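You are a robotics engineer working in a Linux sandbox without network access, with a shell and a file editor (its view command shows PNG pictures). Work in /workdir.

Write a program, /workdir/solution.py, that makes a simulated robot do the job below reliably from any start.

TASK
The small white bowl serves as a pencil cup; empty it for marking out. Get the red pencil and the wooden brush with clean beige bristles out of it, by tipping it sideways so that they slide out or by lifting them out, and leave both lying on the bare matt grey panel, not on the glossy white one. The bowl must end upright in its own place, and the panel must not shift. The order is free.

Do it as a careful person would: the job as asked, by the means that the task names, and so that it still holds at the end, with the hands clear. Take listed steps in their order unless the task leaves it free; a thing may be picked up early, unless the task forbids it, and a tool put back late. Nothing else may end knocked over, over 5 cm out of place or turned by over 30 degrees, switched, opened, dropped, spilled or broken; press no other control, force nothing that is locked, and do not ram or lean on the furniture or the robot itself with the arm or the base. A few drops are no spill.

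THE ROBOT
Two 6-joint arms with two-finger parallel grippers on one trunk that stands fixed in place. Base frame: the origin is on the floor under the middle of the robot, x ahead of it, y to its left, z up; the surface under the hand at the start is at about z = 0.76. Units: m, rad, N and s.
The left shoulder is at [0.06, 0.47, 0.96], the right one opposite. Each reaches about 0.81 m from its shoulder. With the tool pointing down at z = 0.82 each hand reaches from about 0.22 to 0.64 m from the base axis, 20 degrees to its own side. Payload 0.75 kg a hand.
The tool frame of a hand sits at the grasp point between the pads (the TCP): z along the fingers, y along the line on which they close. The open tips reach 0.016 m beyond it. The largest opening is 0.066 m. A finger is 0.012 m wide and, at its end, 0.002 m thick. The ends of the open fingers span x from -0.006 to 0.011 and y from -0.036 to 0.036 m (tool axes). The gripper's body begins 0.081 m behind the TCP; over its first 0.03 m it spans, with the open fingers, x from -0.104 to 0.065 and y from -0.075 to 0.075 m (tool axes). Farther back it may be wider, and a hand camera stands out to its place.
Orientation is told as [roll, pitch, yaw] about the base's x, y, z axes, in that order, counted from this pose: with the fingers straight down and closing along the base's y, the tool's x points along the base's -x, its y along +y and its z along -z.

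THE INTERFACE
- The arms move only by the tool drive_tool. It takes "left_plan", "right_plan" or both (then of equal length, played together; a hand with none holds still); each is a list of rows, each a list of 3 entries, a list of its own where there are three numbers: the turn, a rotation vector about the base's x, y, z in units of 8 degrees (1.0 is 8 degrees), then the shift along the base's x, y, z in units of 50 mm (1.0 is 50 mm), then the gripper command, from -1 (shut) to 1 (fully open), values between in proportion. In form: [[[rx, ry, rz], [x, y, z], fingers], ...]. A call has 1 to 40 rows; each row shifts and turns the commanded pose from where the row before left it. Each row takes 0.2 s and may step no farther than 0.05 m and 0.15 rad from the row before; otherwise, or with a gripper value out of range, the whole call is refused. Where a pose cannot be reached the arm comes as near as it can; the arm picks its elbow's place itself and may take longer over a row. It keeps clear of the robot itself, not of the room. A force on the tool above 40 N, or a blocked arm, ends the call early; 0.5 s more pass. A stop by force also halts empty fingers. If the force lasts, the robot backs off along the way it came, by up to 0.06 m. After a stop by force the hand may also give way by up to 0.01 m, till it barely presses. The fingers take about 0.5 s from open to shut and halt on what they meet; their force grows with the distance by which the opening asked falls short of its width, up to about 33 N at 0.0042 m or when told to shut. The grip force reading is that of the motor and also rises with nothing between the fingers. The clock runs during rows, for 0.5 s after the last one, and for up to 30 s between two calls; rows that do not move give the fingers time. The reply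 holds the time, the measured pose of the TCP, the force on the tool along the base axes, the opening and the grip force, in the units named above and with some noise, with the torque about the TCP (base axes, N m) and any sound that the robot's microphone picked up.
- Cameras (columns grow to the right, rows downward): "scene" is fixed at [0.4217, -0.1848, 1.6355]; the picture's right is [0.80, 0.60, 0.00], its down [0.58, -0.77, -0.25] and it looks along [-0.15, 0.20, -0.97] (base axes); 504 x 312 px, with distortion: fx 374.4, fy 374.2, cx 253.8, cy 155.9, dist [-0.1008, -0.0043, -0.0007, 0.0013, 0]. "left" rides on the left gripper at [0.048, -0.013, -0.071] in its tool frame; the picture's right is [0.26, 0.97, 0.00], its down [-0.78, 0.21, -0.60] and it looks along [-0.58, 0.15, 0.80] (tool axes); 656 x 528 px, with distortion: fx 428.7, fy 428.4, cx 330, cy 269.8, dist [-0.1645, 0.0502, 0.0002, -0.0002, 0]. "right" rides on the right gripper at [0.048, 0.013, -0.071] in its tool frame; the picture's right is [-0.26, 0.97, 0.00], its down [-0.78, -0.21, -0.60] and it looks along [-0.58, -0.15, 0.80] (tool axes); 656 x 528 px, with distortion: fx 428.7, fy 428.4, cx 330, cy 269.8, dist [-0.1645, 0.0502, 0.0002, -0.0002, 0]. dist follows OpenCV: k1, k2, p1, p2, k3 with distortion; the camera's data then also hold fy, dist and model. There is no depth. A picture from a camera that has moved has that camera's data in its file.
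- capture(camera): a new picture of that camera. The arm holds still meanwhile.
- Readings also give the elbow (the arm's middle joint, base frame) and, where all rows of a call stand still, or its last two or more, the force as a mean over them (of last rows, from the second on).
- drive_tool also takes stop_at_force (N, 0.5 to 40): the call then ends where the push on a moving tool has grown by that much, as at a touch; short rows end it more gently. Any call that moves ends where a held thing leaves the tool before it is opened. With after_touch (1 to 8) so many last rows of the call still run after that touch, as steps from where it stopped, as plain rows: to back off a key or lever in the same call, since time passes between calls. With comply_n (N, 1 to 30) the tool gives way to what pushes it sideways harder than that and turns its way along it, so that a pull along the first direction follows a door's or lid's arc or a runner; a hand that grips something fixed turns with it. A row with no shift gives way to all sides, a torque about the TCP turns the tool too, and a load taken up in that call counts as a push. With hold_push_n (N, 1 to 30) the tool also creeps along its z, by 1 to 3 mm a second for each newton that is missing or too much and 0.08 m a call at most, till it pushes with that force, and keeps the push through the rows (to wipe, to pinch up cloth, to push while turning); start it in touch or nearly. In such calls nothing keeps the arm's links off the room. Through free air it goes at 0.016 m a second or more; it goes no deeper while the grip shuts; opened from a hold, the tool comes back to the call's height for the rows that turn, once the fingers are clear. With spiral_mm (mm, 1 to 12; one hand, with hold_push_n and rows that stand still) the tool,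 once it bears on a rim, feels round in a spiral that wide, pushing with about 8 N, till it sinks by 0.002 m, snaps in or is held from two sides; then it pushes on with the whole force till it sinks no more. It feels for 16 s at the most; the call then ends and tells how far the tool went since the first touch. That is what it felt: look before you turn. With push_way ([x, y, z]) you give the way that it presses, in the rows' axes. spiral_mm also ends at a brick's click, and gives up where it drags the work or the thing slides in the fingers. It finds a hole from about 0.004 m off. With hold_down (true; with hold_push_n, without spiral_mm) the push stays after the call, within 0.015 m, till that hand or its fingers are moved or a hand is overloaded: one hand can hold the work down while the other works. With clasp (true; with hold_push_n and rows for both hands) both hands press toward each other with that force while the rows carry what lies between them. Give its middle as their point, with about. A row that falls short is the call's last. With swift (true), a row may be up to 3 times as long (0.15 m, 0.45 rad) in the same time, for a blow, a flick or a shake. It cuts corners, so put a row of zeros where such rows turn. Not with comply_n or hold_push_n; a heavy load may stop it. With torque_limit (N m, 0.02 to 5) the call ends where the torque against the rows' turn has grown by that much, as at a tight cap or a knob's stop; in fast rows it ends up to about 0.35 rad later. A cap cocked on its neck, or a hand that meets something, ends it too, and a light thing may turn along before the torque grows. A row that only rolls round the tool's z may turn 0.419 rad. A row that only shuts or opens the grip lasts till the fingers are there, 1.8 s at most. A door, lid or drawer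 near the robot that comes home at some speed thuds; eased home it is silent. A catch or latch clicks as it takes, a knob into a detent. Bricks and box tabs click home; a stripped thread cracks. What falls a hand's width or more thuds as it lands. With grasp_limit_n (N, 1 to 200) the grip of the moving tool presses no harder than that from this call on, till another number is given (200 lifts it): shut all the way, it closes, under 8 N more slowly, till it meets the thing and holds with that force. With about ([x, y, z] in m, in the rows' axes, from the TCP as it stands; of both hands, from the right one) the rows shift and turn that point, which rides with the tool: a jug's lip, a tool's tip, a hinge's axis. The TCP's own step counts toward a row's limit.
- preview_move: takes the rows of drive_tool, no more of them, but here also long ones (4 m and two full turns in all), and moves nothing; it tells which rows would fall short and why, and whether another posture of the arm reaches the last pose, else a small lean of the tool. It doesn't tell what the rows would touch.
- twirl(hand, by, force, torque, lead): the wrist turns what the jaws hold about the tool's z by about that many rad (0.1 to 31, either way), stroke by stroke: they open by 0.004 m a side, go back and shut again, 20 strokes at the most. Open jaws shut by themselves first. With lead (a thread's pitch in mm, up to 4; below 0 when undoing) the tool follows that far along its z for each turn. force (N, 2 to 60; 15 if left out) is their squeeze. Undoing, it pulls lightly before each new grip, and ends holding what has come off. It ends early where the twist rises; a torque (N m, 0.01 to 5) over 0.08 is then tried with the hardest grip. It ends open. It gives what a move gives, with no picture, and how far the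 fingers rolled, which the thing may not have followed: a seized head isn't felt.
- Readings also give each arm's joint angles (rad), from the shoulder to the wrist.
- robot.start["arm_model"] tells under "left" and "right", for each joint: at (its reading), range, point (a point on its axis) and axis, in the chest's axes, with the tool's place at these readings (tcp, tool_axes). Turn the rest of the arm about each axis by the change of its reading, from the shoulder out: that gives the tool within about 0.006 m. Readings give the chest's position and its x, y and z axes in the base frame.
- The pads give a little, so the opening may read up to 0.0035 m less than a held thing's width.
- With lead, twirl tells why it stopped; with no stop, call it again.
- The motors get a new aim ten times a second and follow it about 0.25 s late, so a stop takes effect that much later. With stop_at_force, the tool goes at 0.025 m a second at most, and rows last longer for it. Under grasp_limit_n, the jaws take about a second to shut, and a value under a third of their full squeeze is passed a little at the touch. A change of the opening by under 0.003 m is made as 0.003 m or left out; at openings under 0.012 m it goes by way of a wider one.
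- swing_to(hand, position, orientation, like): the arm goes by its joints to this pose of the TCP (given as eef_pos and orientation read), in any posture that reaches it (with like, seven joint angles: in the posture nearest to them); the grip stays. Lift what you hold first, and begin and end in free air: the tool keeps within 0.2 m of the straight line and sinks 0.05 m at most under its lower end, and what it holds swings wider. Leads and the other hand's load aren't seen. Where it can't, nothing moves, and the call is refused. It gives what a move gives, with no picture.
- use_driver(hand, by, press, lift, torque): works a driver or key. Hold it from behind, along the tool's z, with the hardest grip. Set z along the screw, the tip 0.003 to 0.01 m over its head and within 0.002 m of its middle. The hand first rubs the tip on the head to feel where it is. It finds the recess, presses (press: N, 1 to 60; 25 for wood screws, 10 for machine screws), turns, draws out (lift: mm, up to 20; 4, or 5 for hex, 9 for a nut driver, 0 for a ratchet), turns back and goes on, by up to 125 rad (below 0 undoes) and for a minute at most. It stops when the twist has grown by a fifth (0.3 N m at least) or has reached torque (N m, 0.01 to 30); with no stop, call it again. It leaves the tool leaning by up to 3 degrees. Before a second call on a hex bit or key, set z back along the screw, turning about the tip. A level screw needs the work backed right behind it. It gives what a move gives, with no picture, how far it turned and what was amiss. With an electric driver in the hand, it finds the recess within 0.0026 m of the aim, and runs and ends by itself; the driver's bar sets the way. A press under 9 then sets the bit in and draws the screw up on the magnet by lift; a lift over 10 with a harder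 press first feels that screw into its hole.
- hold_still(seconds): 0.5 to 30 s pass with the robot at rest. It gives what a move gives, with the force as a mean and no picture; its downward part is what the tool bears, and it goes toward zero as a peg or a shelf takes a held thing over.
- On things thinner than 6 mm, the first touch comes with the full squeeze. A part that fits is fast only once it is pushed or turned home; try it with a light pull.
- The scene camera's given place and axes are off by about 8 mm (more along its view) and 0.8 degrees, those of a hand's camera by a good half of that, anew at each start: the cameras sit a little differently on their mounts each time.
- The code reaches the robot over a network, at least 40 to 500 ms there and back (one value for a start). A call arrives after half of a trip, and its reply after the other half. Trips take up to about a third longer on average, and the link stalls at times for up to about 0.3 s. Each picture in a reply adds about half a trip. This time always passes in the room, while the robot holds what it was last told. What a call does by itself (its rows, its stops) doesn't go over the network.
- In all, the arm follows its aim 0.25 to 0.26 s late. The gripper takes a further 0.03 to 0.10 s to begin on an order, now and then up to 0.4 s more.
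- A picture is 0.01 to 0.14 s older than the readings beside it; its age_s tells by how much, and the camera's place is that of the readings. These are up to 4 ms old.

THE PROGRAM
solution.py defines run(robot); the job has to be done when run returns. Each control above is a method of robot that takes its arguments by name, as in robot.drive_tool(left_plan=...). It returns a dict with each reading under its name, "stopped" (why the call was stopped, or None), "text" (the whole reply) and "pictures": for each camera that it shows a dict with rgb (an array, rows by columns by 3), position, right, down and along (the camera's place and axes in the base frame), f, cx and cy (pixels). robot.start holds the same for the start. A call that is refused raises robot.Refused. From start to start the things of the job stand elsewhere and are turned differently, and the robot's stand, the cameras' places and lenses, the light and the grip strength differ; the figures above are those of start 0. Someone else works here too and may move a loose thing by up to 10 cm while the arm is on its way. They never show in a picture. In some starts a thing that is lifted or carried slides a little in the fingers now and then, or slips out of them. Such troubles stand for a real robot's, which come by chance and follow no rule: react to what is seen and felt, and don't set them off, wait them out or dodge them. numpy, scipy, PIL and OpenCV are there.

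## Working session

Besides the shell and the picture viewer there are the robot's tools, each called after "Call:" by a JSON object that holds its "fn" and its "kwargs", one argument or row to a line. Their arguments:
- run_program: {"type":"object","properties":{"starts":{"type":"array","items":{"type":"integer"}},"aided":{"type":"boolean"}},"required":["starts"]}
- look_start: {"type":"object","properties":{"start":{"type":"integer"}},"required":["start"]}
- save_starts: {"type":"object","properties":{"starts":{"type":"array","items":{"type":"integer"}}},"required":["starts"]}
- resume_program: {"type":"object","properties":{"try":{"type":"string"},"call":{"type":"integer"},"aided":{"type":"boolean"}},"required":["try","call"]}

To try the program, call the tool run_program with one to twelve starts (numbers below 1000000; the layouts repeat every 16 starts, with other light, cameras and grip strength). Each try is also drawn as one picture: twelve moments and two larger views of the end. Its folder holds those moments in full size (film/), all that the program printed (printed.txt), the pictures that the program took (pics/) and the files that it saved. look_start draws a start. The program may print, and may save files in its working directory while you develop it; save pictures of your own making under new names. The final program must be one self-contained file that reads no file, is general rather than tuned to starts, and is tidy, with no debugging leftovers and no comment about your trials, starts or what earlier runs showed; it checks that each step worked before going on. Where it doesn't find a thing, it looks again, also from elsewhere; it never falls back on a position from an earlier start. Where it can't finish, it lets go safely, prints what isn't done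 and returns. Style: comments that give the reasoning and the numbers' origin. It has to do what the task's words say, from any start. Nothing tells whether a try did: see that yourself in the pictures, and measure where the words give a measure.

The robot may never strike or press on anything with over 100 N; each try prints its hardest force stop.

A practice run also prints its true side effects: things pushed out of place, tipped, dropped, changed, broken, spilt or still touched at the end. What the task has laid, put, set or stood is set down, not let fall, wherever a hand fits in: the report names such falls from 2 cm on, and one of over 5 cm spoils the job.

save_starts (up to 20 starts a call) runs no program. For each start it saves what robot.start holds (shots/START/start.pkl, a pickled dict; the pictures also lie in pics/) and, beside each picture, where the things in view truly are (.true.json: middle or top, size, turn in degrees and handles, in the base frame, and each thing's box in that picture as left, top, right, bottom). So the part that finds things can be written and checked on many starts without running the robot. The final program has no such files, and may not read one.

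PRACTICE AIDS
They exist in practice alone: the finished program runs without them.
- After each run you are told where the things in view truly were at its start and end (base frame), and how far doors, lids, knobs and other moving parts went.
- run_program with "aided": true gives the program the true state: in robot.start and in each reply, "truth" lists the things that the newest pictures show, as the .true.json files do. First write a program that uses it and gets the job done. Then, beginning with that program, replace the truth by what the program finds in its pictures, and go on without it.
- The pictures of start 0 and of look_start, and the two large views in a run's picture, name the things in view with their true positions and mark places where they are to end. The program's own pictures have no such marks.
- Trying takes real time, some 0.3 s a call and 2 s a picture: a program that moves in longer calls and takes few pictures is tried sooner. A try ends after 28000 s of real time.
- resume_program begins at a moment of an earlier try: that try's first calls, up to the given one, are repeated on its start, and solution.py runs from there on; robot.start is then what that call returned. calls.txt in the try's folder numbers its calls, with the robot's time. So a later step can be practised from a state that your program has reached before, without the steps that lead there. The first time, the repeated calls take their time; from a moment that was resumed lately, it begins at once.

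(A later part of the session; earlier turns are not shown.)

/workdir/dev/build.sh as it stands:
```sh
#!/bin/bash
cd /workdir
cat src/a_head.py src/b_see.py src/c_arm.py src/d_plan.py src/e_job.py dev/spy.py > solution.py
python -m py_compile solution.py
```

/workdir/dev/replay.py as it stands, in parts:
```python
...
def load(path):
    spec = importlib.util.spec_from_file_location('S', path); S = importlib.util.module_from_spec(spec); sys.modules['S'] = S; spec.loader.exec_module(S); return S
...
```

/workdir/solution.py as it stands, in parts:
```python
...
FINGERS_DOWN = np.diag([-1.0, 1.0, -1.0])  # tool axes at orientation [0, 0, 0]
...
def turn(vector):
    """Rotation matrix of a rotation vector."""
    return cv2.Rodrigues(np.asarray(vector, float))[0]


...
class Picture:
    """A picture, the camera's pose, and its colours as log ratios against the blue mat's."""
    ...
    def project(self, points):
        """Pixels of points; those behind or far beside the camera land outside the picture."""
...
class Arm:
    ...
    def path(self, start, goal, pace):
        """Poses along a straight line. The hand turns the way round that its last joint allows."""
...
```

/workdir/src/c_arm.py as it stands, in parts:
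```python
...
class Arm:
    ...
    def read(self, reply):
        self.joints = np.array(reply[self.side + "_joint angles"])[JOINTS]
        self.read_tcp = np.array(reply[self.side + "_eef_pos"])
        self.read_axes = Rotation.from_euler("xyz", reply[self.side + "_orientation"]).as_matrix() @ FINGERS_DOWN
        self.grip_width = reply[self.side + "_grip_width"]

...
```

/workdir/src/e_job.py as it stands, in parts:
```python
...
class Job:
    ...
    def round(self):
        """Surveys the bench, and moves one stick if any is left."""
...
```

View /workdir/runs/032_start117/film.png

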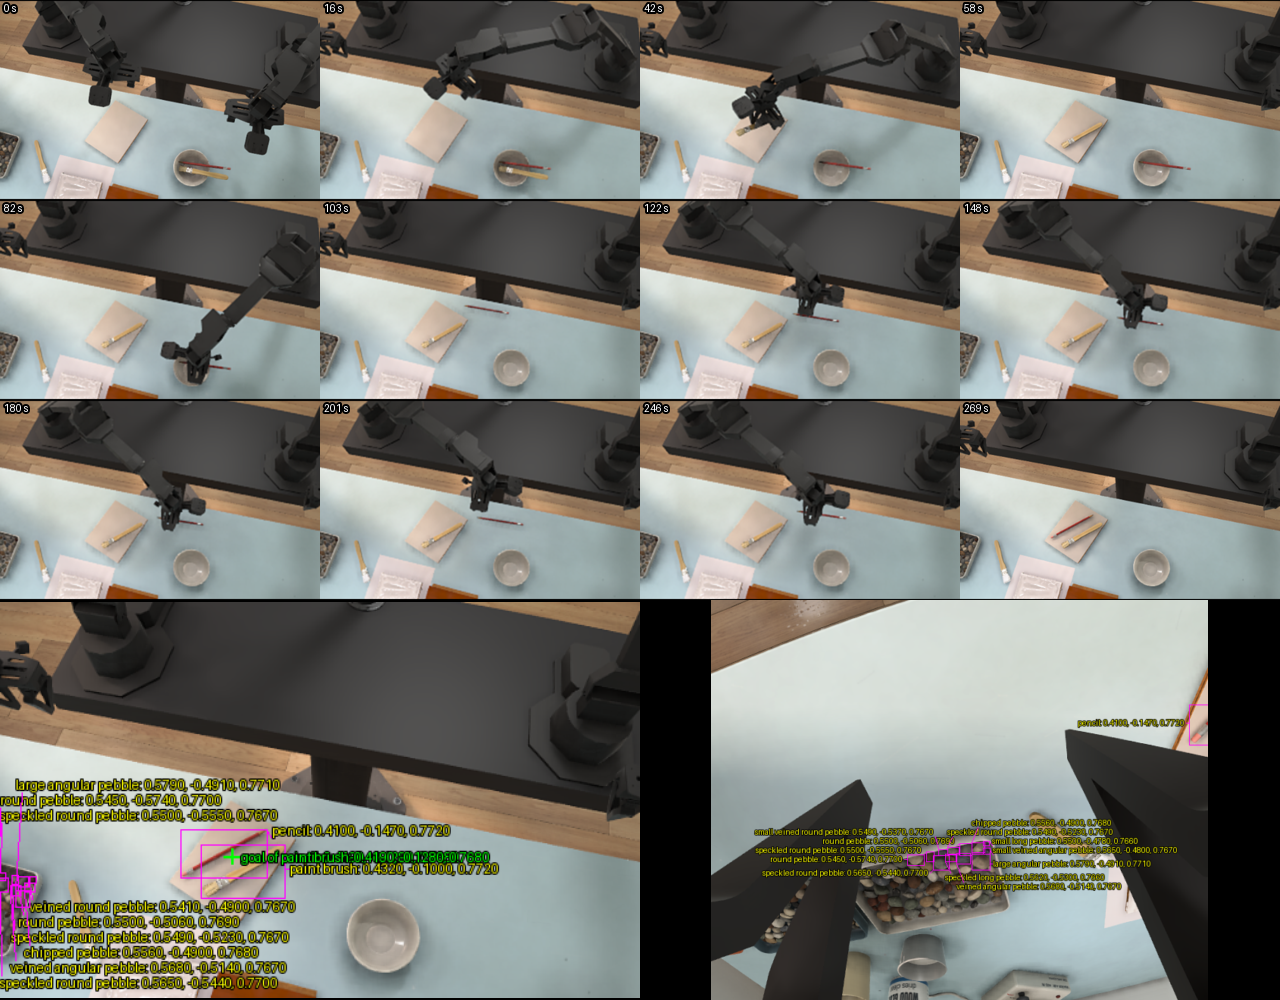

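```bash
cd /workdir && cat > dev/forces.py <<'E'
import sys, pickle, numpy as np, re
np.set_printoptions(suppress=True, linewidth=200)
for run in sys.argv[1:]:
    start, log = pickle.load(open(run + '/log.pkl', 'rb'))
    notes = open(run + '/notes.txt').read().split('\n')
    last = None
    for l in notes:
        if 'close fit' in l: last = l
        if 'at grasp' in l or 'STOPPED' in l and 'force' in l:
            n = int(l.split()[0]); z = float(re.search(r'\[\w+ \[(.*?)\]', last).group(1).split()[2])
            if z > 785: continue
            print(run[5:], last[:110]); print('     ', l[:120])
            for name, k, r in log[n-4:n+1]:
                if name != 'drive_tool': continue
                s = list(k)[0].split('_')[0]
                print('        ', s, np.round(np.array(r[s + '_eef_pos']) * 1e3, 1), 'F', r[s + '_force'], 'elbow', r[s + '_joint angles'][3], r['stopped'] and 'STOP')
E
python dev/forces.py runs/027_* runs/028_* runs/029_* | head -90; dev/build.sh
```

```text
027_start0  99 close fit [pen [347.8  92.4 762.3] yaw 91.9 rise -0.0] 1.7 <105 w6.4 10> [  0.   0. -55.]
      103 at grasp [-0.1  1.3 -3. ] [-0.23 -0.08  0.24]
         left [350.7  77.6 827.8] F [-9.1, 12.2, 2.5] elbow 1.347 None
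         left [347.9  78.7 794.1] F [2.2, -4.0, 5.2] elbow 1.372 None
         left [349.6  80.5 780.7] F [2.5, -3.6, 4.8] elbow 1.386 None
         left [349.4  81.1 777. ] F [4.3, -7.1, 13.7] elbow 1.393 None
         left [349.5  80.9 777. ] F [-2.2, 2.8, 11.3] elbow 1.395 None
027_start0 130 close fit [pen [272.3  70.1 764.1] yaw 84.1 rise -0.5] 0.9 <113 w5.7 01> [  0.   0. -35.]
      134 at grasp [-0.4  1.  -2. ] [ 0.07 -0.19 -0.19]
         right [275.4  67.7 810.1] F [-1.7, -4.5, 3.3] elbow 0.899 None
         right [273.8  66.2 795.9] F [3.3, 5.2, 5.1] elbow 0.93 None
         right [271.1  69.7 780.7] F [-9.6, -25.9, 2.8] elbow 0.897 None
         right [271.2  69.6 778.5] F [8.8, 22.1, 9.3] elbow 0.911 None
         right [274.1  69.2 778.5] F [10.6, 22.1, 9.6] elbow 0.925 None
027_start10  83 close fit [bru [266.5  18.7 764.6] yaw 94.8 rise 1.7] 3.2 <118 w14.5 11> [  0.   0. -35.]
       87 at grasp [-0.1  0.  -0.4] [ 0.17  0.04 -0.03]
         right [268.7  20.6 811.9] F [-8.9, -21.5, 0.7] elbow 1.18 None
         right [267.3  18.3 798. ] F [1.3, 7.0, 4.9] elbow 1.204 None
         right [267.2  17.4 782.5] F [0.4, 2.5, 4.6] elbow 1.206 None
         right [266.5  18.5 777.8] F [2.4, 6.5, 4.7] elbow 1.208 None
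         right [266.7  18.4 777.7] F [1.1, -0.3, 5.5] elbow 1.208 None
027_start12  50 close fit [pen [ 416.6 -113.   769.9] yaw 70.1 rise 0.1] 2.1 <99 w6.2 01> [  0.   0. -35.]
       54 at grasp [-0.1  0.2 -1.4] [ 0.05  0.05 -0.59]
         right [ 420.5 -111.   814.9] F [-12.7, -11.8, 1.5] elbow 1.316 None
         right [ 417.5 -114.2  800.3] F [1.4, 2.3, 4.8] elbow 1.339 None
         right [ 414.6 -111.2  786.3] F [1.2, 0.0, 5.5] elbow 1.353 None
         right [ 416.4 -112.9  782. ] F [-12.5, -11.8, 6.4] elbow 1.351 None
         right [ 417.2 -115.7  782.8] F [1.8, 3.1, -8.8] elbow 1.351 None
027_start12  82 close fit [pen [ 408.3 -112.8  770.7] yaw 70.9 rise 0.3] 2.3 <100 w6.3 01> [  0.   0. -35.]
       86 at grasp [ 0.6  0.5 -0.9] [ 0.01  0.31 -0.24]
         right [ 411.9 -112.   814.5] F [-9.8, -9.3, 2.9] elbow 1.356 None
         right [ 407.8 -113.7  801. ] F [2.4, 2.5, 5.5] elbow 1.377 None
         right [ 407.6 -111.6  785.7] F [1.3, 2.0, 5.1] elbow 1.386 None
         right [ 407.7 -113.2  782.1] F [-5.1, -4.9, 7.7] elbow 1.386 None
         right [ 407.8 -112.7  782.1] F [-2.1, -1.2, 8.4] elbow 1.386 None
027_start16  83 close fit [pen [268.2  69.1 764.3] yaw 85.3 rise -1.7] 1.4 <111 w6.2 01> [  0.   0. -35.]
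       87 at grasp [-0.9 -0.2 -2. ] [-0.18 -0.27  0.13]
         right [269.8  67.1 808.9] F [-11.6, -27.0, 1.0] elbow 0.897 None
         right [267.8  67.3 796.2] F [2.1, 5.9, 4.7] elbow 0.908 None
         right [270.1  68.7 783.1] F [-5.8, -16.3, 3.9] elbow 0.888 None
         right [268.4  69.3 778.6] F [8.3, 20.2, 11.6] elbow 0.899 None
         right [269.6  69.  778.5] F [2.1, -0.8, 6.3] elbow 0.901 None
027_start4  67 close fit [bru [419.7  59.4 760.7] yaw 108.7 rise -2.3] 1.9 <72 w13.7 10> [  0.   0. -35.]
       71 at grasp [ 0.4  1.  -0.9] [-0.15 -0.02  0.08]
         left [420.8  58.6 811.6] F [-4.0, 4.2, 2.9] elbow 1.138 None
         left [420.7  62.2 796.8] F [2.1, -2.3, 4.8] elbow 1.159 None
         left [418.2  60.7 782.1] F [-2.1, 2.9, 4.2] elbow 1.159 None
         left [420.3  60.5 778.1] F [-3.2, 4.9, 3.9] elbow 1.159 None
         left [420.5  60.3 778.1] F [-13.5, 13.5, 4.9] elbow 1.159 None
027_start4  99 close fit [bru [332.   46.4 768.5] yaw 105.3 rise -0.7] 1.9 <69 w13.2 10> [  0.   0. -35.]
      103 at grasp [ 0.4 -1.8  1.8] [ 0.04 -0.02 -0.64]
         right [330.4  41.6 816.2] F [-2.0, -2.2, -5.7] elbow 0.759 None
         right [333.4  40.2 798.8] F [-11.1, -20.6, 2.6] elbow 0.775 None
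         right [332.8  43.9 787.5] F [-12.7, -23.8, 3.9] elbow 0.754 None
         right [331.4  41.5 779.1] F [6.2, 11.9, 8.1] elbow 0.78 None
         right [331.   41.5 779.1] F [-5.1, -8.2, 5.3] elbow 0.78 None
027_start4  99 close fit [bru [332.   46.4 768.5] yaw 105.3 rise -0.7] 1.9 <69 w13.2 10> [  0.   0. -35.]
      108 STOPPED stopped in row 25 (right hand): the held thing left the tool; the commanded pose is now the measured one tim
         right [331.6  41.7 840. ] F [9.8, 19.7, -4.4] elbow 0.714 None
         right [403.9 -61.7 886.4] F [2.2, 4.3, 0.1] elbow 1.073 STOP
         right [405.  -57.6 919.9] F [-0.5, 0.1, -8.1] elbow 1.018 None
027_start4 124 close fit [bru [373.5 -27.  771.5] yaw -87.6 rise 3.1] 1.9 <92 w13.7 10> [  0.   0. -35.]
      128 at grasp [0.8 1.9 0.4] [-0.43  0.35 -0.08]
         right [375.1 -41.3 818.3] F [-8.4, -12.4, 2.2] elbow 1.117 None
         right [375.  -38.9 805.4] F [-10.1, -15.0, 3.0] elbow 1.11 None
         right [372.7 -41.1 790.4] F [1.2, 2.0, 5.2] elbow 1.133 None
         right [372.3 -42.3 784.3] F [-3.3, -3.5, 4.2] elbow 1.134 None
         right [373.1 -41.7 783.6] F [4.3, 6.1, 6.9] elbow 1.134 None
027_start4 186 close fit [pen [329.1  51.4 764.1] yaw 105.8 rise -0.1] 2.1 <107 w6.3 01> [  0.   0. -35.]
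      190 at grasp [ 1.2  0.2 -3.6] [-0.05  0.41 -0.34]
         right [330.   48.  810.5] F [-14.7, -25.1, 1.7] elbow 0.853 None
         right [330.3  48.7 796.4] F [2.3, 4.7, 5.4] elbow 0.859 None
         right [328.   46.8 780.4] F [-12.3, -22.9, 6.1] elbow 0.855 None
         right [329.6  49.1 780.2] F [-5.9, -16.7, 12.8] elbow 0.853 None
         right [329.1  53.2 780.4] F [-0.3, -2.6, 8.6] elbow 0.852 None
027_start69 100 close fit [pen [320.9  95.1 762.6] yaw 92.6 rise 0.8] 1.5 <125 w6.1 01> [  0.   0. -35.]
      104 at grasp [-1.1 -0.9 -3.7] [ 0.17 -0.29  0.15]
         right [323.8  76.7 807.5] F [-3.2, -5.4, 4.4] elbow 0.862 None
         right [321.4  78.9 791.3] F [-11.9, -24.7, 5.0] elbow 0.853 None
         right [322.   81.8 779. ] F [-11.3, -25.5, 3.8] elbow 0.836 None
         right [322.3  83.5 776.5] F [-12.2, -26.1, 7.8] elbow 0.817 None
         right [320.2  85.2 776.4] F [-8.5, -17.4, 8.2] elbow 0.815 None
027_start999999  67 close fit [bru [341.2  83.7 760. ] yaw 72.3 rise 1.8] 3.1 <119 w14.8 11> [  0.   0. -35.]
       71 at grasp [-5.8 -0.9 -9.1] [ 0.2  -0.56  0.14]
         right [335.   63.6 803.2] F [-6.7, -12.5, 2.9] elbow 0.93 None
         right [335.9  64.5 789.7] F [-8.1, -15.8, 4.4] elbow 0.918 None
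         right [337.3  68.2 780.1] F [-0.3, -2.7, 7.4] elbow 0.911 None
         right [338.   70.8 779.4] F [-10.5, -23.8, 13.9] elbow 0.874 None
         right [337.   73.5 779.8] F [2.9, 6.2, 14.1] elbow 0.876 None
027_start999999  87 close fit [bru [338.1  81.8 764.7] yaw 75.5 rise -1.3] 1.9 <72 w13.4 10> [  0.   0. -35.]Exception ignored on flushing sys.stdout:
BrokenPipeError: [Errno 32] Broken pipe
```

Call:
{"fn": "run_program", "kwargs": {
  "starts": [117,127],
  "aided": true
}}

```text
start 117: the program ran to its end; ended at 245 s after 157 calls; force stops 1, the hardest at 40 N; side effects: none; picture: runs/033_start117/film.png
truly, at the start (base frame, m): pencil middle [0.485, 0.199, 0.81], turned -90.0 degrees; bare panel top [0.419, -0.128, 0.768], turned -112.0 degrees; paint brush middle [0.51, 0.199, 0.809], turned -93.0 degrees; bare panel middle [0.419, -0.128, 0.764], turned -110.0 degrees; small bowl middle [0.5, 0.16, 0.786], turned -90.0 degrees; unpainted slat middle [0.63, 0.4, 0.764], turned -89.0 degrees; unpainted slat middle [0.636, 0.448, 0.764], turned -90.0 degrees; unpainted slat middle [0.63, 0.496, 0.764], turned -87.0 degrees; glue brush middle [0.59, -0.363, 0.764], turned 38.0 degrees; paper sheet middle [0.7, -0.2, 0.76], its own corners [[0.551, -0.095, 0.76], [0.551, -0.305, 0.761], [0.848, -0.305, 0.761], [0.848, -0.095, 0.76]], 100% lying open; glued panel middle [0.707, -0.193, 0.764], turned -88.0 degrees; painted board middle [0.705, -0.014, 0.764], turned -91.0 degrees; red-tipped slat middle [0.727, -0.082, 0.772], turned -92.0 degrees
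truly, at the end (base frame, m): pencil middle [0.41, -0.154, 0.772], turned 140.0 degrees; bare panel top [0.419, -0.128, 0.768], turned -112.0 degrees; paint brush middle [0.435, -0.096, 0.772], turned -31.0 degrees; veined round pebble middle [0.541, -0.49, 0.767], turned 66.0 degrees; small long pebble middle [0.55, -0.478, 0.766], turned -166.0 degrees; round pebble middle [0.55, -0.506, 0.769], turned -29.0 degrees; speckled round pebble middle [0.549, -0.523, 0.767], turned -142.0 degrees; chipped pebble middle [0.556, -0.49, 0.768], turned 111.0 degrees; small veined round pebble middle [0.549, -0.537, 0.767], turned -80.0 degrees; small veined angular pebble middle [0.565, -0.48, 0.767], turned 22.0 degrees; speckled round pebble middle [0.55, -0.555, 0.767], turned 147.0 degrees; round pebble middle [0.545, -0.574, 0.77], turned 125.0 degrees; speckled long pebble middle [0.562, -0.53, 0.766], turned 34.0 degrees; veined angular pebble middle [0.568, -0.514, 0.767], turned 40.0 degrees; speckled round pebble middle [0.565, -0.544, 0.77], turned -163.0 degrees; large angular pebble middle [0.579, -0.491, 0.771], turned -136.0 degrees
Setback: the pencil is no longer under the hand
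Setback: the right arm stopped: stopped in row 4 (right hand): the force on the tool passed its limit at 40 N (the readings are from after the stop); the commanded pose is now the measured one
The pencil lies on the grey panel.
The brush lies on the grey panel.

start 127: the program ran to its end; ended at 195 s after 121 calls; force stops 0; side effects: none; picture: runs/033_start127/film.png
truly, at the start (base frame, m): pencil middle [0.435, 0.149, 0.81], turned -90.0 degrees; bare panel top [0.415, -0.138, 0.768], turned 33.0 degrees; paint brush middle [0.46, 0.149, 0.809], turned -93.0 degrees; small bowl middle [0.45, 0.11, 0.786], turned -90.0 degrees; bare panel middle [0.415, -0.138, 0.764], turned 35.0 degrees; unpainted slat middle [0.58, 0.35, 0.764], turned -89.0 degrees; unpainted slat middle [0.586, 0.398, 0.764], turned -90.0 degrees; unpainted slat middle [0.58, 0.446, 0.764], turned -87.0 degrees; red-blotched slat middle [0.682, -0.009, 0.772], turned -88.0 degrees; unpainted slat middle [0.586, 0.494, 0.764], turned -90.0 degrees; pink-and-green slat middle [0.682, -0.039, 0.772], turned -90.0 degrees; painted board middle [0.655, -0.064, 0.764], turned -91.0 degrees; lid middle [0.78, 0.16, 0.806], turned -90.0 degrees; lid middle [0.78, 0.25, 0.806], turned -90.0 degrees; red-streaked slat middle [0.682, -0.072, 0.772], turned -92.0 degrees; red paint pot middle [0.78, 0.16, 0.784], turned -90.0 degrees
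truly, at the end (base frame, m): pencil middle [0.394, -0.159, 0.772], turned -77.0 degrees; bare panel top [0.415, -0.138, 0.768], turned 33.0 degrees; paint brush middle [0.436, -0.123, 0.772], turned -76.0 degrees; veined round pebble middle [0.491, -0.54, 0.767], turned 66.0 degrees; small long pebble middle [0.5, -0.528, 0.766], turned -166.0 degrees; round pebble middle [0.5, -0.556, 0.769], turned -29.0 degrees; chipped pebble middle [0.506, -0.54, 0.768], turned 111.0 degrees; small veined angular pebble middle [0.515, -0.53, 0.767], turned 22.0 degrees; speckled round pebble middle [0.499, -0.573, 0.767], turned -142.0 degrees; small veined round pebble middle [0.499, -0.587, 0.767], turned -80.0 degrees; large angular pebble middle [0.529, -0.541, 0.771], turned -136.0 degrees; veined angular pebble middle [0.518, -0.564, 0.767], turned 40.0 degrees; speckled long pebble middle [0.512, -0.579, 0.766], turned 34.0 degrees; speckled round pebble middle [0.5, -0.605, 0.767], turned 147.0 degrees; speckled round pebble middle [0.515, -0.594, 0.77], turned -163.0 degrees; round pebble middle [0.495, -0.624, 0.77], turned 125.0 degrees
The pencil lies on the grey panel.
The brush lies on the grey panel.
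```

```bash
cd /workdir && cp dev/final_v3.py solution.py; python dev/forces.py runs/033_* | cut -c1-170; cut -c1-230 runs/033_start117/notes.txt | sed -n 25,100p
```

```text
033_start117  93 close fit [pen [374.9  96.8 758.7] yaw 91.9 rise 1.6] 4.5 <144 w5.5 01> [  0.   0. -35.]
       97 STOPPED stopped in row 4 (right hand): the force on the tool passed its limit at 40 N (the readings are from after t
         right [375.8  63.7 799.4] F [-17.6, -26.9, 1.3] elbow 0.89 None
         right [376.6  66.5 786.4] F [-15.1, -23.7, 4.6] elbow 0.864 None
         right [376.6  72.7 776.4] F [-14.8, -26.7, 7.1] elbow 0.827 None
         right [378.3  75.  776.5] F [6.0, 10.0, 0.0] elbow 0.805 STOP
         right [380.7  78.3 919.3] F [-3.4, -6.1, -8.4] elbow 0.555 None
033_start117 113 close fit [pen [381.2  77.5 762.4] yaw 90.3 rise 0.3] 2.1 <124 w4.6 10> [  0.   0. -35.]
      117 at grasp [ 0.3  0.2 -3.5] [0.18 0.21 0.26]
         left [384.4  74.6 805.3] F [-7.2, 8.1, 3.6] elbow 1.332 None
         left [383.7  77.3 790.3] F [3.5, -3.1, 5.1] elbow 1.349 None
         left [380.7  77.8 775.6] F [3.1, -2.9, 5.6] elbow 1.365 None
         left [381.4  77.8 774. ] F [-9.9, 13.8, 9.6] elbow 1.353 None
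         left [380.9  75.1 773.9] F [-8.8, 10.9, 8.5] elbow 1.346 None
033_start117 141 close fit [pen [294.   61.1 760.2] yaw 92.2 rise 2.0] 2.4 <116 w5.1 01> [  0.   0. -35.]
      145 at grasp [-0.3  0.  -5. ] [-0.01  0.06 -0.69]
         right [293.   60.6 803.5] F [-3.1, -4.8, 3.7] elbow 0.853 None
         right [295.5  61.1 790.4] F [1.9, 8.4, 5.5] elbow 0.86 None
         right [294.   60.3 778. ] F [3.3, 5.9, 6.1] elbow 0.867 None
         right [294.   60.8 775.4] F [-0.1, 0.3, 13.1] elbow 0.857 None
         right [292.7  63.5 775.6] F [-9.4, -22.8, 7.5] elbow 0.857 None
033_start127  49 close fit [bru [289.1  56.1 761.6] yaw 86.2 rise 1.0] 3.2 <117 w14.4 11> [  0.   0. -35.]
       53 at grasp [-0.3 -1.1 -3.2] [ 0.17 -0.2  -0.47]
         right [290.6  57.6 804.5] F [-11.3, -26.3, 1.4] elbow 0.778 None
         right [289.   54.  788.6] F [-6.8, -16.0, 4.0] elbow 0.799 None
         right [289.8  55.4 775.9] F [4.7, 8.4, 4.4] elbow 0.812 None
         right [290.2  56.1 774.1] F [-11.2, -27.0, 4.4] elbow 0.805 None
         right [290.4  57.3 774.1] F [-6.9, -18.7, 3.8] elbow 0.805 None
033_start127 105 close fit [pen [288.9  59.6 759.7] yaw 86.0 rise 1.5] 2.7 <107 w6.0 01> [  0.   0. -35.]
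      109 at grasp [ 0.3  0.3 -1.4] [-0.38 -0.03  0.06]
         right [290.4  59.8 804.7] F [-4.1, -9.0, 3.1] elbow 0.768 None
         right [290.4  58.3 789.2] F [2.7, 6.0, 5.4] elbow 0.798 None
         right [287.4  60.5 776.6] F [-7.4, -19.6, 4.6] elbow 0.789 None
         right [288.6  59.  771.1] F [2.1, 9.8, 9.9] elbow 0.789 None
         right [291.2  58.9 771.3] F [-10.5, -25.4, 4.1] elbow 0.787 None
 53 grip 0.0051
 59 at release [-1.   0.5 -1.6] [pen [299.   45.5 772.3] yaw 89.9 rise -0.1]
 64    TRUE pencil [299.  50. 764.] -88.0 36 [0.758, 0.769]
 64 survey [panel [ 416. -134.] yaw 72.0] [496. 150. 811.] [pen [296.6  41.4 768. ] yaw 92.1 rise 0.0] [bru [ 431.6 -106.7  768. ] yaw 149.3 rise 0.0]
 64 plan [right c=0.4 final=True s=-0 way=-1 lean=0 -> [pen [ 407.3 -160.6  771.8] yaw -38.0 rise 0.0]]
 68 panel [panel [ 420.7 -122.4] yaw 70.0] [0. 0. 1.] [ 1.21  3.97 -0.01]
 74 bowls 
 74 plan [right c=0.6 final=True s=-0 way=-1 lean=0 -> [pen [ 411.1 -148.7  771.8] yaw -40.0 rise 0.0]]
 76 close fit [pen [295.6  63.9 761.7] yaw 91.9 rise 1.8] 1.9 <125 w6.5 01> [  0.  25. -75.]
 78    TRUE pencil [372.  79. 764.] -88.0 126 [0.758, 0.769]
 78 SETBACK Setback('the pencil is no longer under the hand')
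 81    TRUE pencil [380.  82. 764.] -88.0 126 [0.758, 0.769]
 81 survey [panel [ 422. -124.] yaw 72.0] [500. 162. 811.] [pen [382.6  84.  768. ] yaw 92.1 rise 0.0] [bru [436.3 -95.2 768. ] yaw 149.4 rise 0.0]
 81 plan [right c=4.0 final=True s=-18 way=-1 lean=15 -> [pen [ 413.3 -150.6  771.8] yaw -38.0 rise 0.0]]
 83 panel [panel [ 419.8 -122.5] yaw 70.0] [0.  0.  0.8] [ 1.23  3.88 -0.01]
 89 bowls 
 89 plan [right c=4.6 final=True s=-23 way=-1 lean=15 -> [pen [ 410.2 -148.8  771.8] yaw -40.0 rise 0.0]]
 91 close fit [pen [374.4  95.2 759. ] yaw 92.1 rise 1.5] 4.2 <145 w6.5 11> [  0.  25. -75.]
 93 close fit [pen [374.9  96.8 758.7] yaw 91.9 rise 1.6] 4.5 <144 w5.5 01> [  0.   0. -35.]
 97 STOPPED stopped in row 4 (right hand): the force on the tool passed its limit at 40 N (the readings are from after the stop); the commanded pose is now the measured one time: 150.6 | left_eef_pos: [0.3115, 0.4704, 1.0132] | le
 97 SETBACK Setback('the right arm stopped: stopped in row 4 (right hand): the force on the tool passed its limit at 40 N (the readings are from after the stop); the commanded pose is now the measured one')
101 survey [panel [ 418. -122.] yaw 72.0] [498. 162. 811.] [pen [380.3  85.6 768. ] yaw 92.1 rise 0.0] [bru [434.  -93.7 768. ] yaw 149.1 rise 0.0]
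101 plan [left c=4.3 final=False s=-0 way=1 lean=-0 -> [pen [300.   45.  763.8] yaw 90.0 rise 0.0]]
103 panel [panel [ 417.4 -133.4] yaw 69.6] [0.  0.  2.6] [-1.76  3.16  0.  ]
109 bowls [497.4 154.6 811. ]
109 plan [left c=4.2 final=False s=-0 way=1 lean=-0 -> [pen [300.   45.  763.8] yaw 90.0 rise 0.0]]
111 close fit [pen [381.8  76.3 761.9] yaw 90.1 rise -0.0] 1.8 <130 w6.2 10> [  0. -25. -75.]
113 close fit [pen [381.2  77.5 762.4] yaw 90.3 rise 0.3] 2.1 <124 w4.6 10> [  0.   0. -35.]
117 at grasp [ 0.3  0.2 -3.5] [0.18 0.21 0.26]
118 grip 0.0062
124 at release [-0.4 -0.3 -0.2] [pen [299.6  44.7 765.7] yaw 89.8 rise 0.2]
129    TRUE pencil [298.  47. 764.] -88.0 126 [0.758, 0.769]
129 survey [panel [ 418. -132.] yaw 72.0] [498. 152. 811.] [pen [297.9  39.1 768. ] yaw 92.0 rise 0.0] [bru [ 433.4 -105.1  768. ] yaw 149.1 rise 0.0]
129 plan [right c=2.5 final=True s=-0 way=-1 lean=0 -> [pen [ 409.3 -158.6  771.8] yaw -38.0 rise 0.0]]
131 panel [panel [ 420.3 -122.7] yaw 70.1] [0.  0.  0.5] [ 1.26  3.83 -0.  ]
137 bowls 
137 plan [right c=2.6 final=True s=-0 way=-1 lean=0 -> [pen [ 410.7 -149.   771.8] yaw -39.9 rise 0.0]]
139 close fit [pen [293.8  61.  760.7] yaw 92.2 rise 2.1] 2.3 <121 w6.1 01> [  0.  25. -75.]
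141 close fit [pen [294.   61.1 760.2] yaw 92.2 rise 2.0] 2.4 <116 w5.1 01> [  0.   0. -35.]
145 at grasp [-0.3  0.  -5. ] [-0.01  0.06 -0.69]
146 grip 0.0059
152 at release [-0.1 -1.6 -0.6] [pen [ 410.6 -150.7  771.7] yaw -39.8 rise 0.0]
157    TRUE pencil [ 410. -154.  772.] 140.0 162 [0.767, 0.777]
157 survey [panel [ 420. -124.] yaw 72.0] [500. 160. 811.] [pen [ 410.7 -154.   768. ] yaw -40.3 rise 0.0] [bru [435.6 -95.9 768. ] yaw 149.3 rise 0.0]
157 cpu 18.7
```

```bash
cd /workdir && cat > dev/touch.py <<'E'
import sys, pickle, numpy as np, re, os
sys.path.insert(0,'.')
import solution as S
from scipy.spatial.transform import Rotation as R
np.set_printoptions(suppress=True, linewidth=200)
num = lambda s: np.array([float(x) for x in s.split()])
rows=[]
for run in sys.argv[1:]:
    if not os.path.exists(run + '/notes.txt') or not os.path.exists(run + '/log.pkl'): continue
    notes = open(run + '/notes.txt').read().split('\n'); log=None
    last = err = plan = None; true={}
    for l in notes:
        try:
            if 'TRUE' in l and ('pencil' in l or 'brush' in l): true['pen' if 'pencil' in l else 'bru']=num(re.search(r'\[(.*?)\]',l).group(1))
            if 'close fit' in l: last = l
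            if re.match(r'\s*\d+ panel', l): err = [num(x) for x in re.findall(r'\[([-\d\.\s]+)\]', l)[-2:]]
            if re.match(r'\s*\d+ plan', l): plan = l
            if 'at grasp' in l or 'STOPPED' in l and 'force on' in l:
                n = int(l.split()[0]); m = re.search(r'\[(\w+) \[(.*?)\] yaw (\S+) rise (\S+)\]', last); mid = num(m.group(2)); rise=float(m.group(4))
                if mid[2] > 785 or abs(rise)>8: continue
                if log is None: start, log = pickle.load(open(run + '/log.pkl', 'rb'))
                name, k, r = log[n-1]; s = list(k)[0].split('_')[0]
                tcp = np.array(r[s + '_eef_pos']) * 1e3 + err[0]
                ax = S.turn(np.radians(err[1])) @ R.from_euler('xyz', r[s + '_orientation']).as_matrix() @ S.FINGERS_DOWN
                low = min((tcp + ax @ [x, y, 16])[2] for x in (-6, 6) for y in (-10, 10))
                place = float(re.search(r's=(\S+)', plan).group(1)); lean = float(re.search(r'lean=(\S+)', plan).group(1))
                meas = mid[2] + place * np.sin(np.radians(rise)) - 3.9
                floor = 768 if m.group(1) in true and true[m.group(1)][2] > 768 else 760
                F = r[s + '_force']
                print(f"{run[5:]:16s}{n:4d} {s[0]} {m.group(1)} floor {floor} tip-floor {low-floor:5.1f} meas-floor {meas-floor:5.1f} tip-meas {low-meas:5.1f} rise {rise:4.1f} s {place:4.0f} lean {lean:3.0f} Fz {F[2]:5.1f} Fr {np.hypot(*F[:2]):4.0f} el {r[s+'_joint angles'][3]:.2f}", 'STOP' if r['stopped'] else '', re.search(r'fit.*?\] (\d+\.\d) <',last).group(1))
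        except Exception as e: pass
E
python dev/touch.py runs/01[3-9]_* runs/02* runs/033_* 2>&1
```

```text
013_start0       119 r pen floor 760 tip-floor   0.5 meas-floor  -0.2 tip-meas   0.7 rise -0.3 s  -20 lean   0 Fz  10.7 Fr   19 el 0.92  0.8
013_start2       107 r bru floor 760 tip-floor  -2.9 meas-floor  -3.8 tip-meas   0.9 rise  0.9 s    0 lean   0 Fz  12.5 Fr    2 el 1.39  2.3
013_start5        78 r bru floor 760 tip-floor  -1.8 meas-floor  -2.5 tip-meas   0.7 rise -1.5 s  -14 lean  20 Fz   8.1 Fr   21 el 0.79  2.2
014_start13       75 r pen floor 768 tip-floor  -3.5 meas-floor  -4.9 tip-meas   1.4 rise -4.1 s    0 lean   0 Fz  10.9 Fr   13 el 1.12  2.2
016_start13       75 r bru floor 760 tip-floor  -3.4 meas-floor  -2.1 tip-meas  -1.3 rise -0.7 s   45 lean   0 Fz   6.0 Fr   13 el 0.79  1.7
016_start4       103 r bru floor 760 tip-floor   1.4 meas-floor   0.7 tip-meas   0.7 rise -0.7 s  -15 lean   0 Fz   5.9 Fr   23 el 0.82  1.7
017_start1        75 r pen floor 768 tip-floor  -1.2 meas-floor  -1.8 tip-meas   0.6 rise  0.1 s   -0 lean   0 Fz  10.2 Fr    8 el 1.67  1.4
017_start11       75 r pen floor 768 tip-floor  -1.4 meas-floor  -2.9 tip-meas   1.5 rise -0.4 s   -0 lean   0 Fz   9.7 Fr    3 el 1.68  2.0
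017_start11      103 r bru floor 768 tip-floor  -1.2 meas-floor  -1.0 tip-meas  -0.1 rise -0.5 s    5 lean   0 Fz  10.2 Fr    1 el 1.65  2.2
017_start14       98 r bru floor 768 tip-floor   1.4 meas-floor   3.3 tip-meas  -2.0 rise -0.9 s    5 lean  -0 Fz   5.4 Fr    9 el 1.52  2.0
017_start2        90 r bru floor 760 tip-floor  -2.3 meas-floor  -4.7 tip-meas   2.4 rise  1.2 s  -10 lean   0 Fz  10.5 Fr   18 el 1.39  2.4
017_start6        75 r bru floor 768 tip-floor   3.6 meas-floor   4.9 tip-meas  -1.2 rise  2.1 s  -14 lean  -5 Fz   5.9 Fr    6 el 1.69  2.3
017_start8        77 r pen floor 768 tip-floor   0.4 meas-floor  -0.6 tip-meas   1.0 rise -0.6 s   -0 lean   0 Fz  11.3 Fr    6 el 1.48  2.0
018_start1        75 r pen floor 768 tip-floor  -1.0 meas-floor  -0.1 tip-meas  -0.9 rise -0.2 s   -5 lean   0 Fz   7.9 Fr    1 el 1.67  1.8
018_start11       75 r bru floor 768 tip-floor  -0.3 meas-floor   2.1 tip-meas  -2.3 rise -0.4 s    5 lean   0 Fz   4.0 Fr    2 el 1.68  1.8
018_start14      113 r bru floor 768 tip-floor   1.3 meas-floor   1.1 tip-meas   0.2 rise -1.0 s    5 lean  -0 Fz  10.6 Fr    1 el 1.73  2.4
018_start8        77 r pen floor 768 tip-floor  -1.3 meas-floor  -1.7 tip-meas   0.4 rise -0.3 s   -0 lean   0 Fz   5.1 Fr    5 el 1.48  1.8
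019_start13       48 r pen floor 768 tip-floor  -3.7 meas-floor  -2.7 tip-meas  -1.0 rise -0.1 s   -0 lean   0 Fz   3.6 Fr   18 el 1.46  1.5
019_start4        50 r bru floor 768 tip-floor  -0.5 meas-floor   0.2 tip-meas  -0.7 rise -0.8 s   -0 lean   0 Fz   4.0 Fr   15 el 1.57  1.3
019_start8        50 r bru floor 768 tip-floor   0.4 meas-floor   0.7 tip-meas  -0.3 rise -0.6 s   -0 lean   0 Fz   5.3 Fr    5 el 1.48  2.0
020_start8        65 r bru floor 768 tip-floor  -0.3 meas-floor  -0.5 tip-meas   0.2 rise -0.6 s   20 lean   0 Fz   6.2 Fr   18 el 1.45  1.8
026_start0        87 r pen floor 760 tip-floor   0.3 meas-floor   1.2 tip-meas  -0.9 rise -0.9 s  -20 lean   0 Fz   5.3 Fr    9 el 0.90  1.6
026_start12       69 r pen floor 768 tip-floor  -1.9 meas-floor  -1.4 tip-meas  -0.5 rise  0.2 s   20 lean   0 Fz   7.4 Fr    3 el 1.52  2.1
026_start12      100 r pen floor 768 tip-floor  -2.1 meas-floor  -1.1 tip-meas  -1.0 rise  0.4 s   20 lean   0 Fz   4.6 Fr   18 el 1.27  2.1
026_start56       94 r pen floor 760 tip-floor  -1.2 meas-floor  -2.9 tip-meas   1.7 rise  0.9 s   15 lean  -0 Fz   8.3 Fr   23 el 1.10  4.3
026_start56      125 r bru floor 768 tip-floor  -0.4 meas-floor   0.3 tip-meas  -0.7 rise -2.6 s   21 lean  -5 Fz   7.1 Fr    2 el 0.79  2.2
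026_start7       131 r pen floor 768 tip-floor  -2.3 meas-floor  -1.0 tip-meas  -1.3 rise -3.4 s   25 lean   0 Fz   8.1 Fr    3 el 1.71  0.6
026_start7       282 r pen floor 768 tip-floor   0.9 meas-floor  -2.0 tip-meas   2.9 rise -0.3 s   -0 lean   0 Fz  17.7 Fr    6 el 1.76  1.9
026_start7       315 r bru floor 768 tip-floor  -1.5 meas-floor  -0.8 tip-meas  -0.7 rise -0.7 s   10 lean   0 Fz  11.6 Fr    2 el 2.19  1.4
026_start999999   87 r pen floor 768 tip-floor  -1.7 meas-floor   0.5 tip-meas  -2.2 rise  0.3 s   -0 lean   0 Fz   5.1 Fr    8 el 1.27  1.5
027_start0       103 l pen floor 760 tip-floor  -0.5 meas-floor  -1.6 tip-meas   1.1 rise -0.0 s  -11 lean   5 Fz  13.7 Fr    8 el 1.39  1.7
027_start0       134 r pen floor 760 tip-floor   0.4 meas-floor   0.2 tip-meas   0.2 rise -0.5 s   -1 lean   5 Fz   9.3 Fr   24 el 0.91  0.9
027_start10       87 r bru floor 760 tip-floor  -0.7 meas-floor   0.7 tip-meas  -1.4 rise  1.7 s   -0 lean   0 Fz   4.7 Fr    7 el 1.21  3.2
027_start12       54 r pen floor 768 tip-floor  -1.9 meas-floor  -2.0 tip-meas   0.1 rise  0.1 s   -0 lean   0 Fz   6.4 Fr   17 el 1.35  2.1
027_start12       86 r pen floor 768 tip-floor  -1.7 meas-floor  -1.2 tip-meas  -0.5 rise  0.3 s   -0 lean   0 Fz   7.7 Fr    7 el 1.39  2.3
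027_start16       87 r pen floor 760 tip-floor   0.7 meas-floor   0.4 tip-meas   0.3 rise -1.7 s   -1 lean   5 Fz  11.6 Fr   22 el 0.90  1.4
027_start4        71 l bru floor 760 tip-floor  -4.3 meas-floor  -3.2 tip-meas  -1.1 rise -2.3 s   -0 lean  -0 Fz   3.9 Fr    6 el 1.16  1.9
027_start4       103 r bru floor 760 tip-floor   1.2 meas-floor   4.7 tip-meas  -3.4 rise -0.7 s   -5 lean  -0 Fz   8.1 Fr   13 el 0.78  1.9
027_start4       128 r bru floor 768 tip-floor  -1.9 meas-floor   0.4 tip-meas  -2.3 rise  3.1 s   15 lean  -0 Fz   4.2 Fr    5 el 1.13  1.9
027_start4       190 r pen floor 760 tip-floor   1.9 meas-floor   0.2 tip-meas   1.7 rise -0.1 s   -1 lean   5 Fz  12.8 Fr   18 el 0.85  2.1
027_start69      104 r pen floor 760 tip-floor  -0.1 meas-floor  -1.5 tip-meas   1.4 rise  0.8 s  -12 lean  10 Fz   7.8 Fr   29 el 0.82  1.5
027_start999999   71 r bru floor 760 tip-floor   3.0 meas-floor  -4.4 tip-meas   7.4 rise  1.8 s  -17 lean  10 Fz  13.9 Fr   26 el 0.87  3.1
027_start999999   91 l bru floor 760 tip-floor  -0.9 meas-floor   0.8 tip-meas  -1.7 rise -1.3 s   -0 lean  -0 Fz   6.5 Fr    2 el 1.55  1.9
027_start999999  122 r bru floor 760 tip-floor  -3.9 meas-floor  -2.2 tip-meas  -1.7 rise  1.1 s   -0 lean   0 Fz   5.0 Fr    4 el 1.00  3.4
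027_start999999  184 r pen floor 760 tip-floor  -4.8 meas-floor  -4.9 tip-meas   0.1 rise  2.6 s   -0 lean   0 Fz   9.8 Fr   20 el 0.92  2.9
033_start117      97 r pen floor 760 tip-floor   0.2 meas-floor  -5.8 tip-meas   6.0 rise  1.6 s  -23 lean  15 Fz   0.0 Fr   12 el 0.81 STOP 4.5
033_start117     117 l pen floor 760 tip-floor   0.5 meas-floor  -1.5 tip-meas   2.0 rise  0.3 s   -0 lean  -0 Fz   9.6 Fr   17 el 1.35  2.1
033_start117     145 r pen floor 760 tip-floor  -0.3 meas-floor  -3.7 tip-meas   3.4 rise  2.0 s   -0 lean   0 Fz  13.1 Fr    0 el 0.86  2.4
033_start127      53 r bru floor 760 tip-floor  -0.9 meas-floor  -2.3 tip-meas   1.4 rise  1.0 s   -0 lean   0 Fz   4.4 Fr   29 el 0.81  3.2
033_start127     109 r pen floor 760 tip-floor  -4.4 meas-floor  -4.2 tip-meas  -0.2 rise  1.5 s   -0 lean   0 Fz   9.9 Fr   10 el 0.79  2.7
```

```bash
cd /workdir && cat > dev/touch2.py <<'E'
import sys, pickle, numpy as np, re, os
sys.path.insert(0,'.')
import solution as S
from scipy.spatial.transform import Rotation as R
np.set_printoptions(suppress=True, linewidth=200)
num = lambda s: np.array([float(x) for x in s.split()])
out=[]; free=[]
for run in sys.argv[1:]:
    if not os.path.exists(run + '/notes.txt') or not os.path.exists(run + '/log.pkl'): continue
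    notes = open(run + '/notes.txt').read().split('\n'); start, log = pickle.load(open(run + '/log.pkl', 'rb'))
    for i,(name,k,r) in enumerate(log):
        if name=='drive_tool' and isinstance(r,dict):
            s=list(k)[0].split('_')[0]
            if r[s+'_eef_pos'][2]>0.80: free.append((np.linalg.norm(r[s+'_force']), r[s+'_joint angles'][3], r[s+'_eef_pos'][2]))
    last = None
    for l in notes:
        if 'close fit' in l: last = l
        if 'at grasp' in l:
            m = re.search(r'\[(\w+) \[(.*?)\] yaw (\S+) rise (\S+)\]', last)
            if not m: continue
            n = int(l.split()[0]); mid = num(m.group(2)); flat = mid[2] < 785 and abs(float(m.group(4))) < 8
            res = num(re.search(r'\[(.*?)\]', l).group(1))[2]
            rs = [r for _, k, r in log[n-3:n]]; s = list(log[n-1][1])[0].split('_')[0]
            z = R.from_euler('xyz', rs[-1][s + '_orientation']).as_matrix() @ S.FINGERS_DOWN[:, 2]
            left = [(np.array(rs[-1][s + '_eef_pos']) - r[s + '_eef_pos']) @ z * 1e3 - res for r in rs]
            Fz = [r[s + '_force'][2] for r in rs]
            out.append((left[1] - 6, f"{run[5:]:16s}{n:4d} {'flat' if flat else 'bowl'} short {left[0]-20:5.1f} {left[1]-6:5.1f} {left[2]:5.1f}  last leg went {left[1]-left[2]:4.1f}  Fz {Fz}  dFz {Fz[1]-Fz[0]:4.1f} |F| {np.linalg.norm(rs[-1][s+'_force']):.0f}"))
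for _, l in sorted(out)[::-1][:22]: print(l)
print(len(out))
free=np.array(free); 
for lo,hi in ((0,0.6),(0.6,0.7),(0.7,0.8),(0.8,0.9),(0.9,1.1),(1.1,3)):
    f=free[(free[:,1]>=lo)&(free[:,1]<hi),0]; print('elbow',lo,hi,len(f), np.round(np.percentile(f,[50,90,99,100]),0) if len(f) else '')
E
python dev/touch2.py runs/01[3-9]_* runs/02* runs/033_* 2>&1
```

```text
027_start999999   71 flat short   0.4   4.3   9.1  last leg went  1.2  Fz [4.4, 7.4, 13.9]  dFz  3.0 |F| 29
029_start7       102 bowl short  -1.8   3.5  -2.1  last leg went 11.6  Fz [4.4, 4.9, 3.0]  dFz  0.5 |F| 11
017_start11       23 bowl short   1.3   3.0  -3.9  last leg went 12.9  Fz [3.5, 5.1, 3.8]  dFz  1.6 |F| 7
015_start11       23 bowl short  -1.2   2.4   0.7  last leg went  7.7  Fz [4.6, 1.9, 3.6]  dFz -2.7 |F| 27
026_start7       251 bowl short  -1.8   2.0   0.8  last leg went  7.2  Fz [4.4, 4.4, 5.7]  dFz  0.0 |F| 7
013_start0       119 flat short  -0.6   1.9   2.1  last leg went  5.8  Fz [5.5, 5.7, 10.7]  dFz  0.2 |F| 22
019_start8        79 bowl short  -1.4   1.7  -0.7  last leg went  8.4  Fz [5.1, 5.9, 5.5]  dFz  0.8 |F| 7
033_start117     145 flat short  -0.1   1.6   5.0  last leg went  2.6  Fz [5.5, 6.1, 13.1]  dFz  0.6 |F| 13
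029_start56       23 bowl short  -1.8   1.6  -0.1  last leg went  7.7  Fz [4.7, 4.8, 5.0]  dFz  0.1 |F| 5
013_start0        88 bowl short  -2.3   1.5  -0.7  last leg went  8.2  Fz [5.2, 5.3, 5.4]  dFz  0.1 |F| 7
013_start13       47 bowl short  -0.5   1.5  -1.1  last leg went  8.6  Fz [4.6, 3.1, 0.0]  dFz -1.5 |F| 32
013_start5        78 flat short   0.5   1.5   4.3  last leg went  3.2  Fz [3.0, 5.3, 8.1]  dFz  2.3 |F| 22
028_start69       23 bowl short  -1.3   1.4  -1.0  last leg went  8.4  Fz [6.3, 4.9, 5.2]  dFz -1.4 |F| 7
016_start4       103 flat short  -1.5   1.3   2.5  last leg went  4.8  Fz [5.0, 5.2, 5.9]  dFz  0.2 |F| 24
027_start0        23 bowl short   2.1   1.2  -0.1  last leg went  7.3  Fz [2.3, 5.2, 3.4]  dFz  2.9 |F| 13
015_start3        47 bowl short  -0.3   1.2  -0.8  last leg went  8.0  Fz [0.5, 2.7, 3.4]  dFz  2.2 |F| 10
027_start69       23 bowl short  -1.3   1.1  -0.6  last leg went  7.7  Fz [2.9, 3.7, 6.3]  dFz  0.8 |F| 7
013_start13       23 bowl short  -0.3   1.1  -0.5  last leg went  7.6  Fz [1.1, 2.9, 2.3]  dFz  1.8 |F| 36
013_start0        23 bowl short   0.0   1.1   0.7  last leg went  6.4  Fz [1.6, 6.2, 5.9]  dFz  4.6 |F| 8
015_start11       75 bowl short  -2.3   1.1  -0.1  last leg went  7.2  Fz [4.4, 2.5, 4.4]  dFz -1.9 |F| 5
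017_start8        77 flat short  -0.4   1.0   2.4  last leg went  4.6  Fz [5.8, 4.6, 11.3]  dFz -1.2 |F| 13
033_start127     109 flat short  -0.6   1.0   1.4  last leg went  5.6  Fz [5.4, 4.6, 9.9]  dFz -0.8 |F| 14
209
elbow 0 0.6 3 [10. 11. 11. 11.]
elbow 0.6 0.7 161 [11. 34. 36. 37.]
elbow 0.7 0.8 437 [24. 33. 35. 36.]
elbow 0.8 0.9 428 [28. 32. 35. 36.]
elbow 0.9 1.1 462 [25. 30. 33. 33.]
elbow 1.1 3 2535 [13. 21. 26. 31.]
```

```bash
cd /workdir && ls runs/032_start127/pics | grep png | tr '\n' ' '; python - <<'E'
from PIL import Image, ImageDraw
import glob, os, sys, json, numpy as np
sys.path.insert(0,'.')
import solution as S
run='runs/032_start127'
fs=sorted(glob.glob(run+'/pics/*.png'))[3:]
sel=[]
for i,f in enumerate(fs):
    if 'scene' in f: sel += fs[max(i-2,0):i]*(i>0 and len(sel)<12) + [f]
W=Image.new('RGB',(1512,304*4))
for i,f in enumerate(sel[:16]):
    im=Image.open(f).convert('RGB')
    if 'scene' in f:
        d=json.load(open(f[:-4]+'.json')); d['rgb']=np.array(im); u,v=S.Picture(d).project(np.array([0.38,0.02,0.77])).astype(int); im=im.crop((u-124,v-100,u+124,v+100))
    t=im.resize((378,304),Image.BICUBIC); ImageDraw.Draw(t).text((4,4),os.path.basename(f),fill=(255,255,0)); W.paste(t,(378*(i%4),304*(i//4)))
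W.save('view/s127.png')
E
```

```text
000_left.png 000_right.png 000_scene.png 006_scene.png 009_left.png 011_left.png 013_left.png 016_left.png 018_left.png 021_left.png 023_left.png 043_scene.png 046_right.png 048_right.png 050_right.png 053_right.png 055_right.png 057_right.png 060_right.png 064_scene.png 067_right.png 069_right.png 071_right.png 074_right.png 076_right.png 079_right.png 089_scene.png 092_right.png 094_right.png 096_right.png 099_right.png 101_right.png 103_right.png 122_scene.png 124_left.png 127_left.png 129_left.png 131_left.png 133_left.png 135_left.png 155_scene.png 157_right.png 159_right.png 162_right.png 164_right.png 166_right.png 168_right.png 186_scene.png 
```

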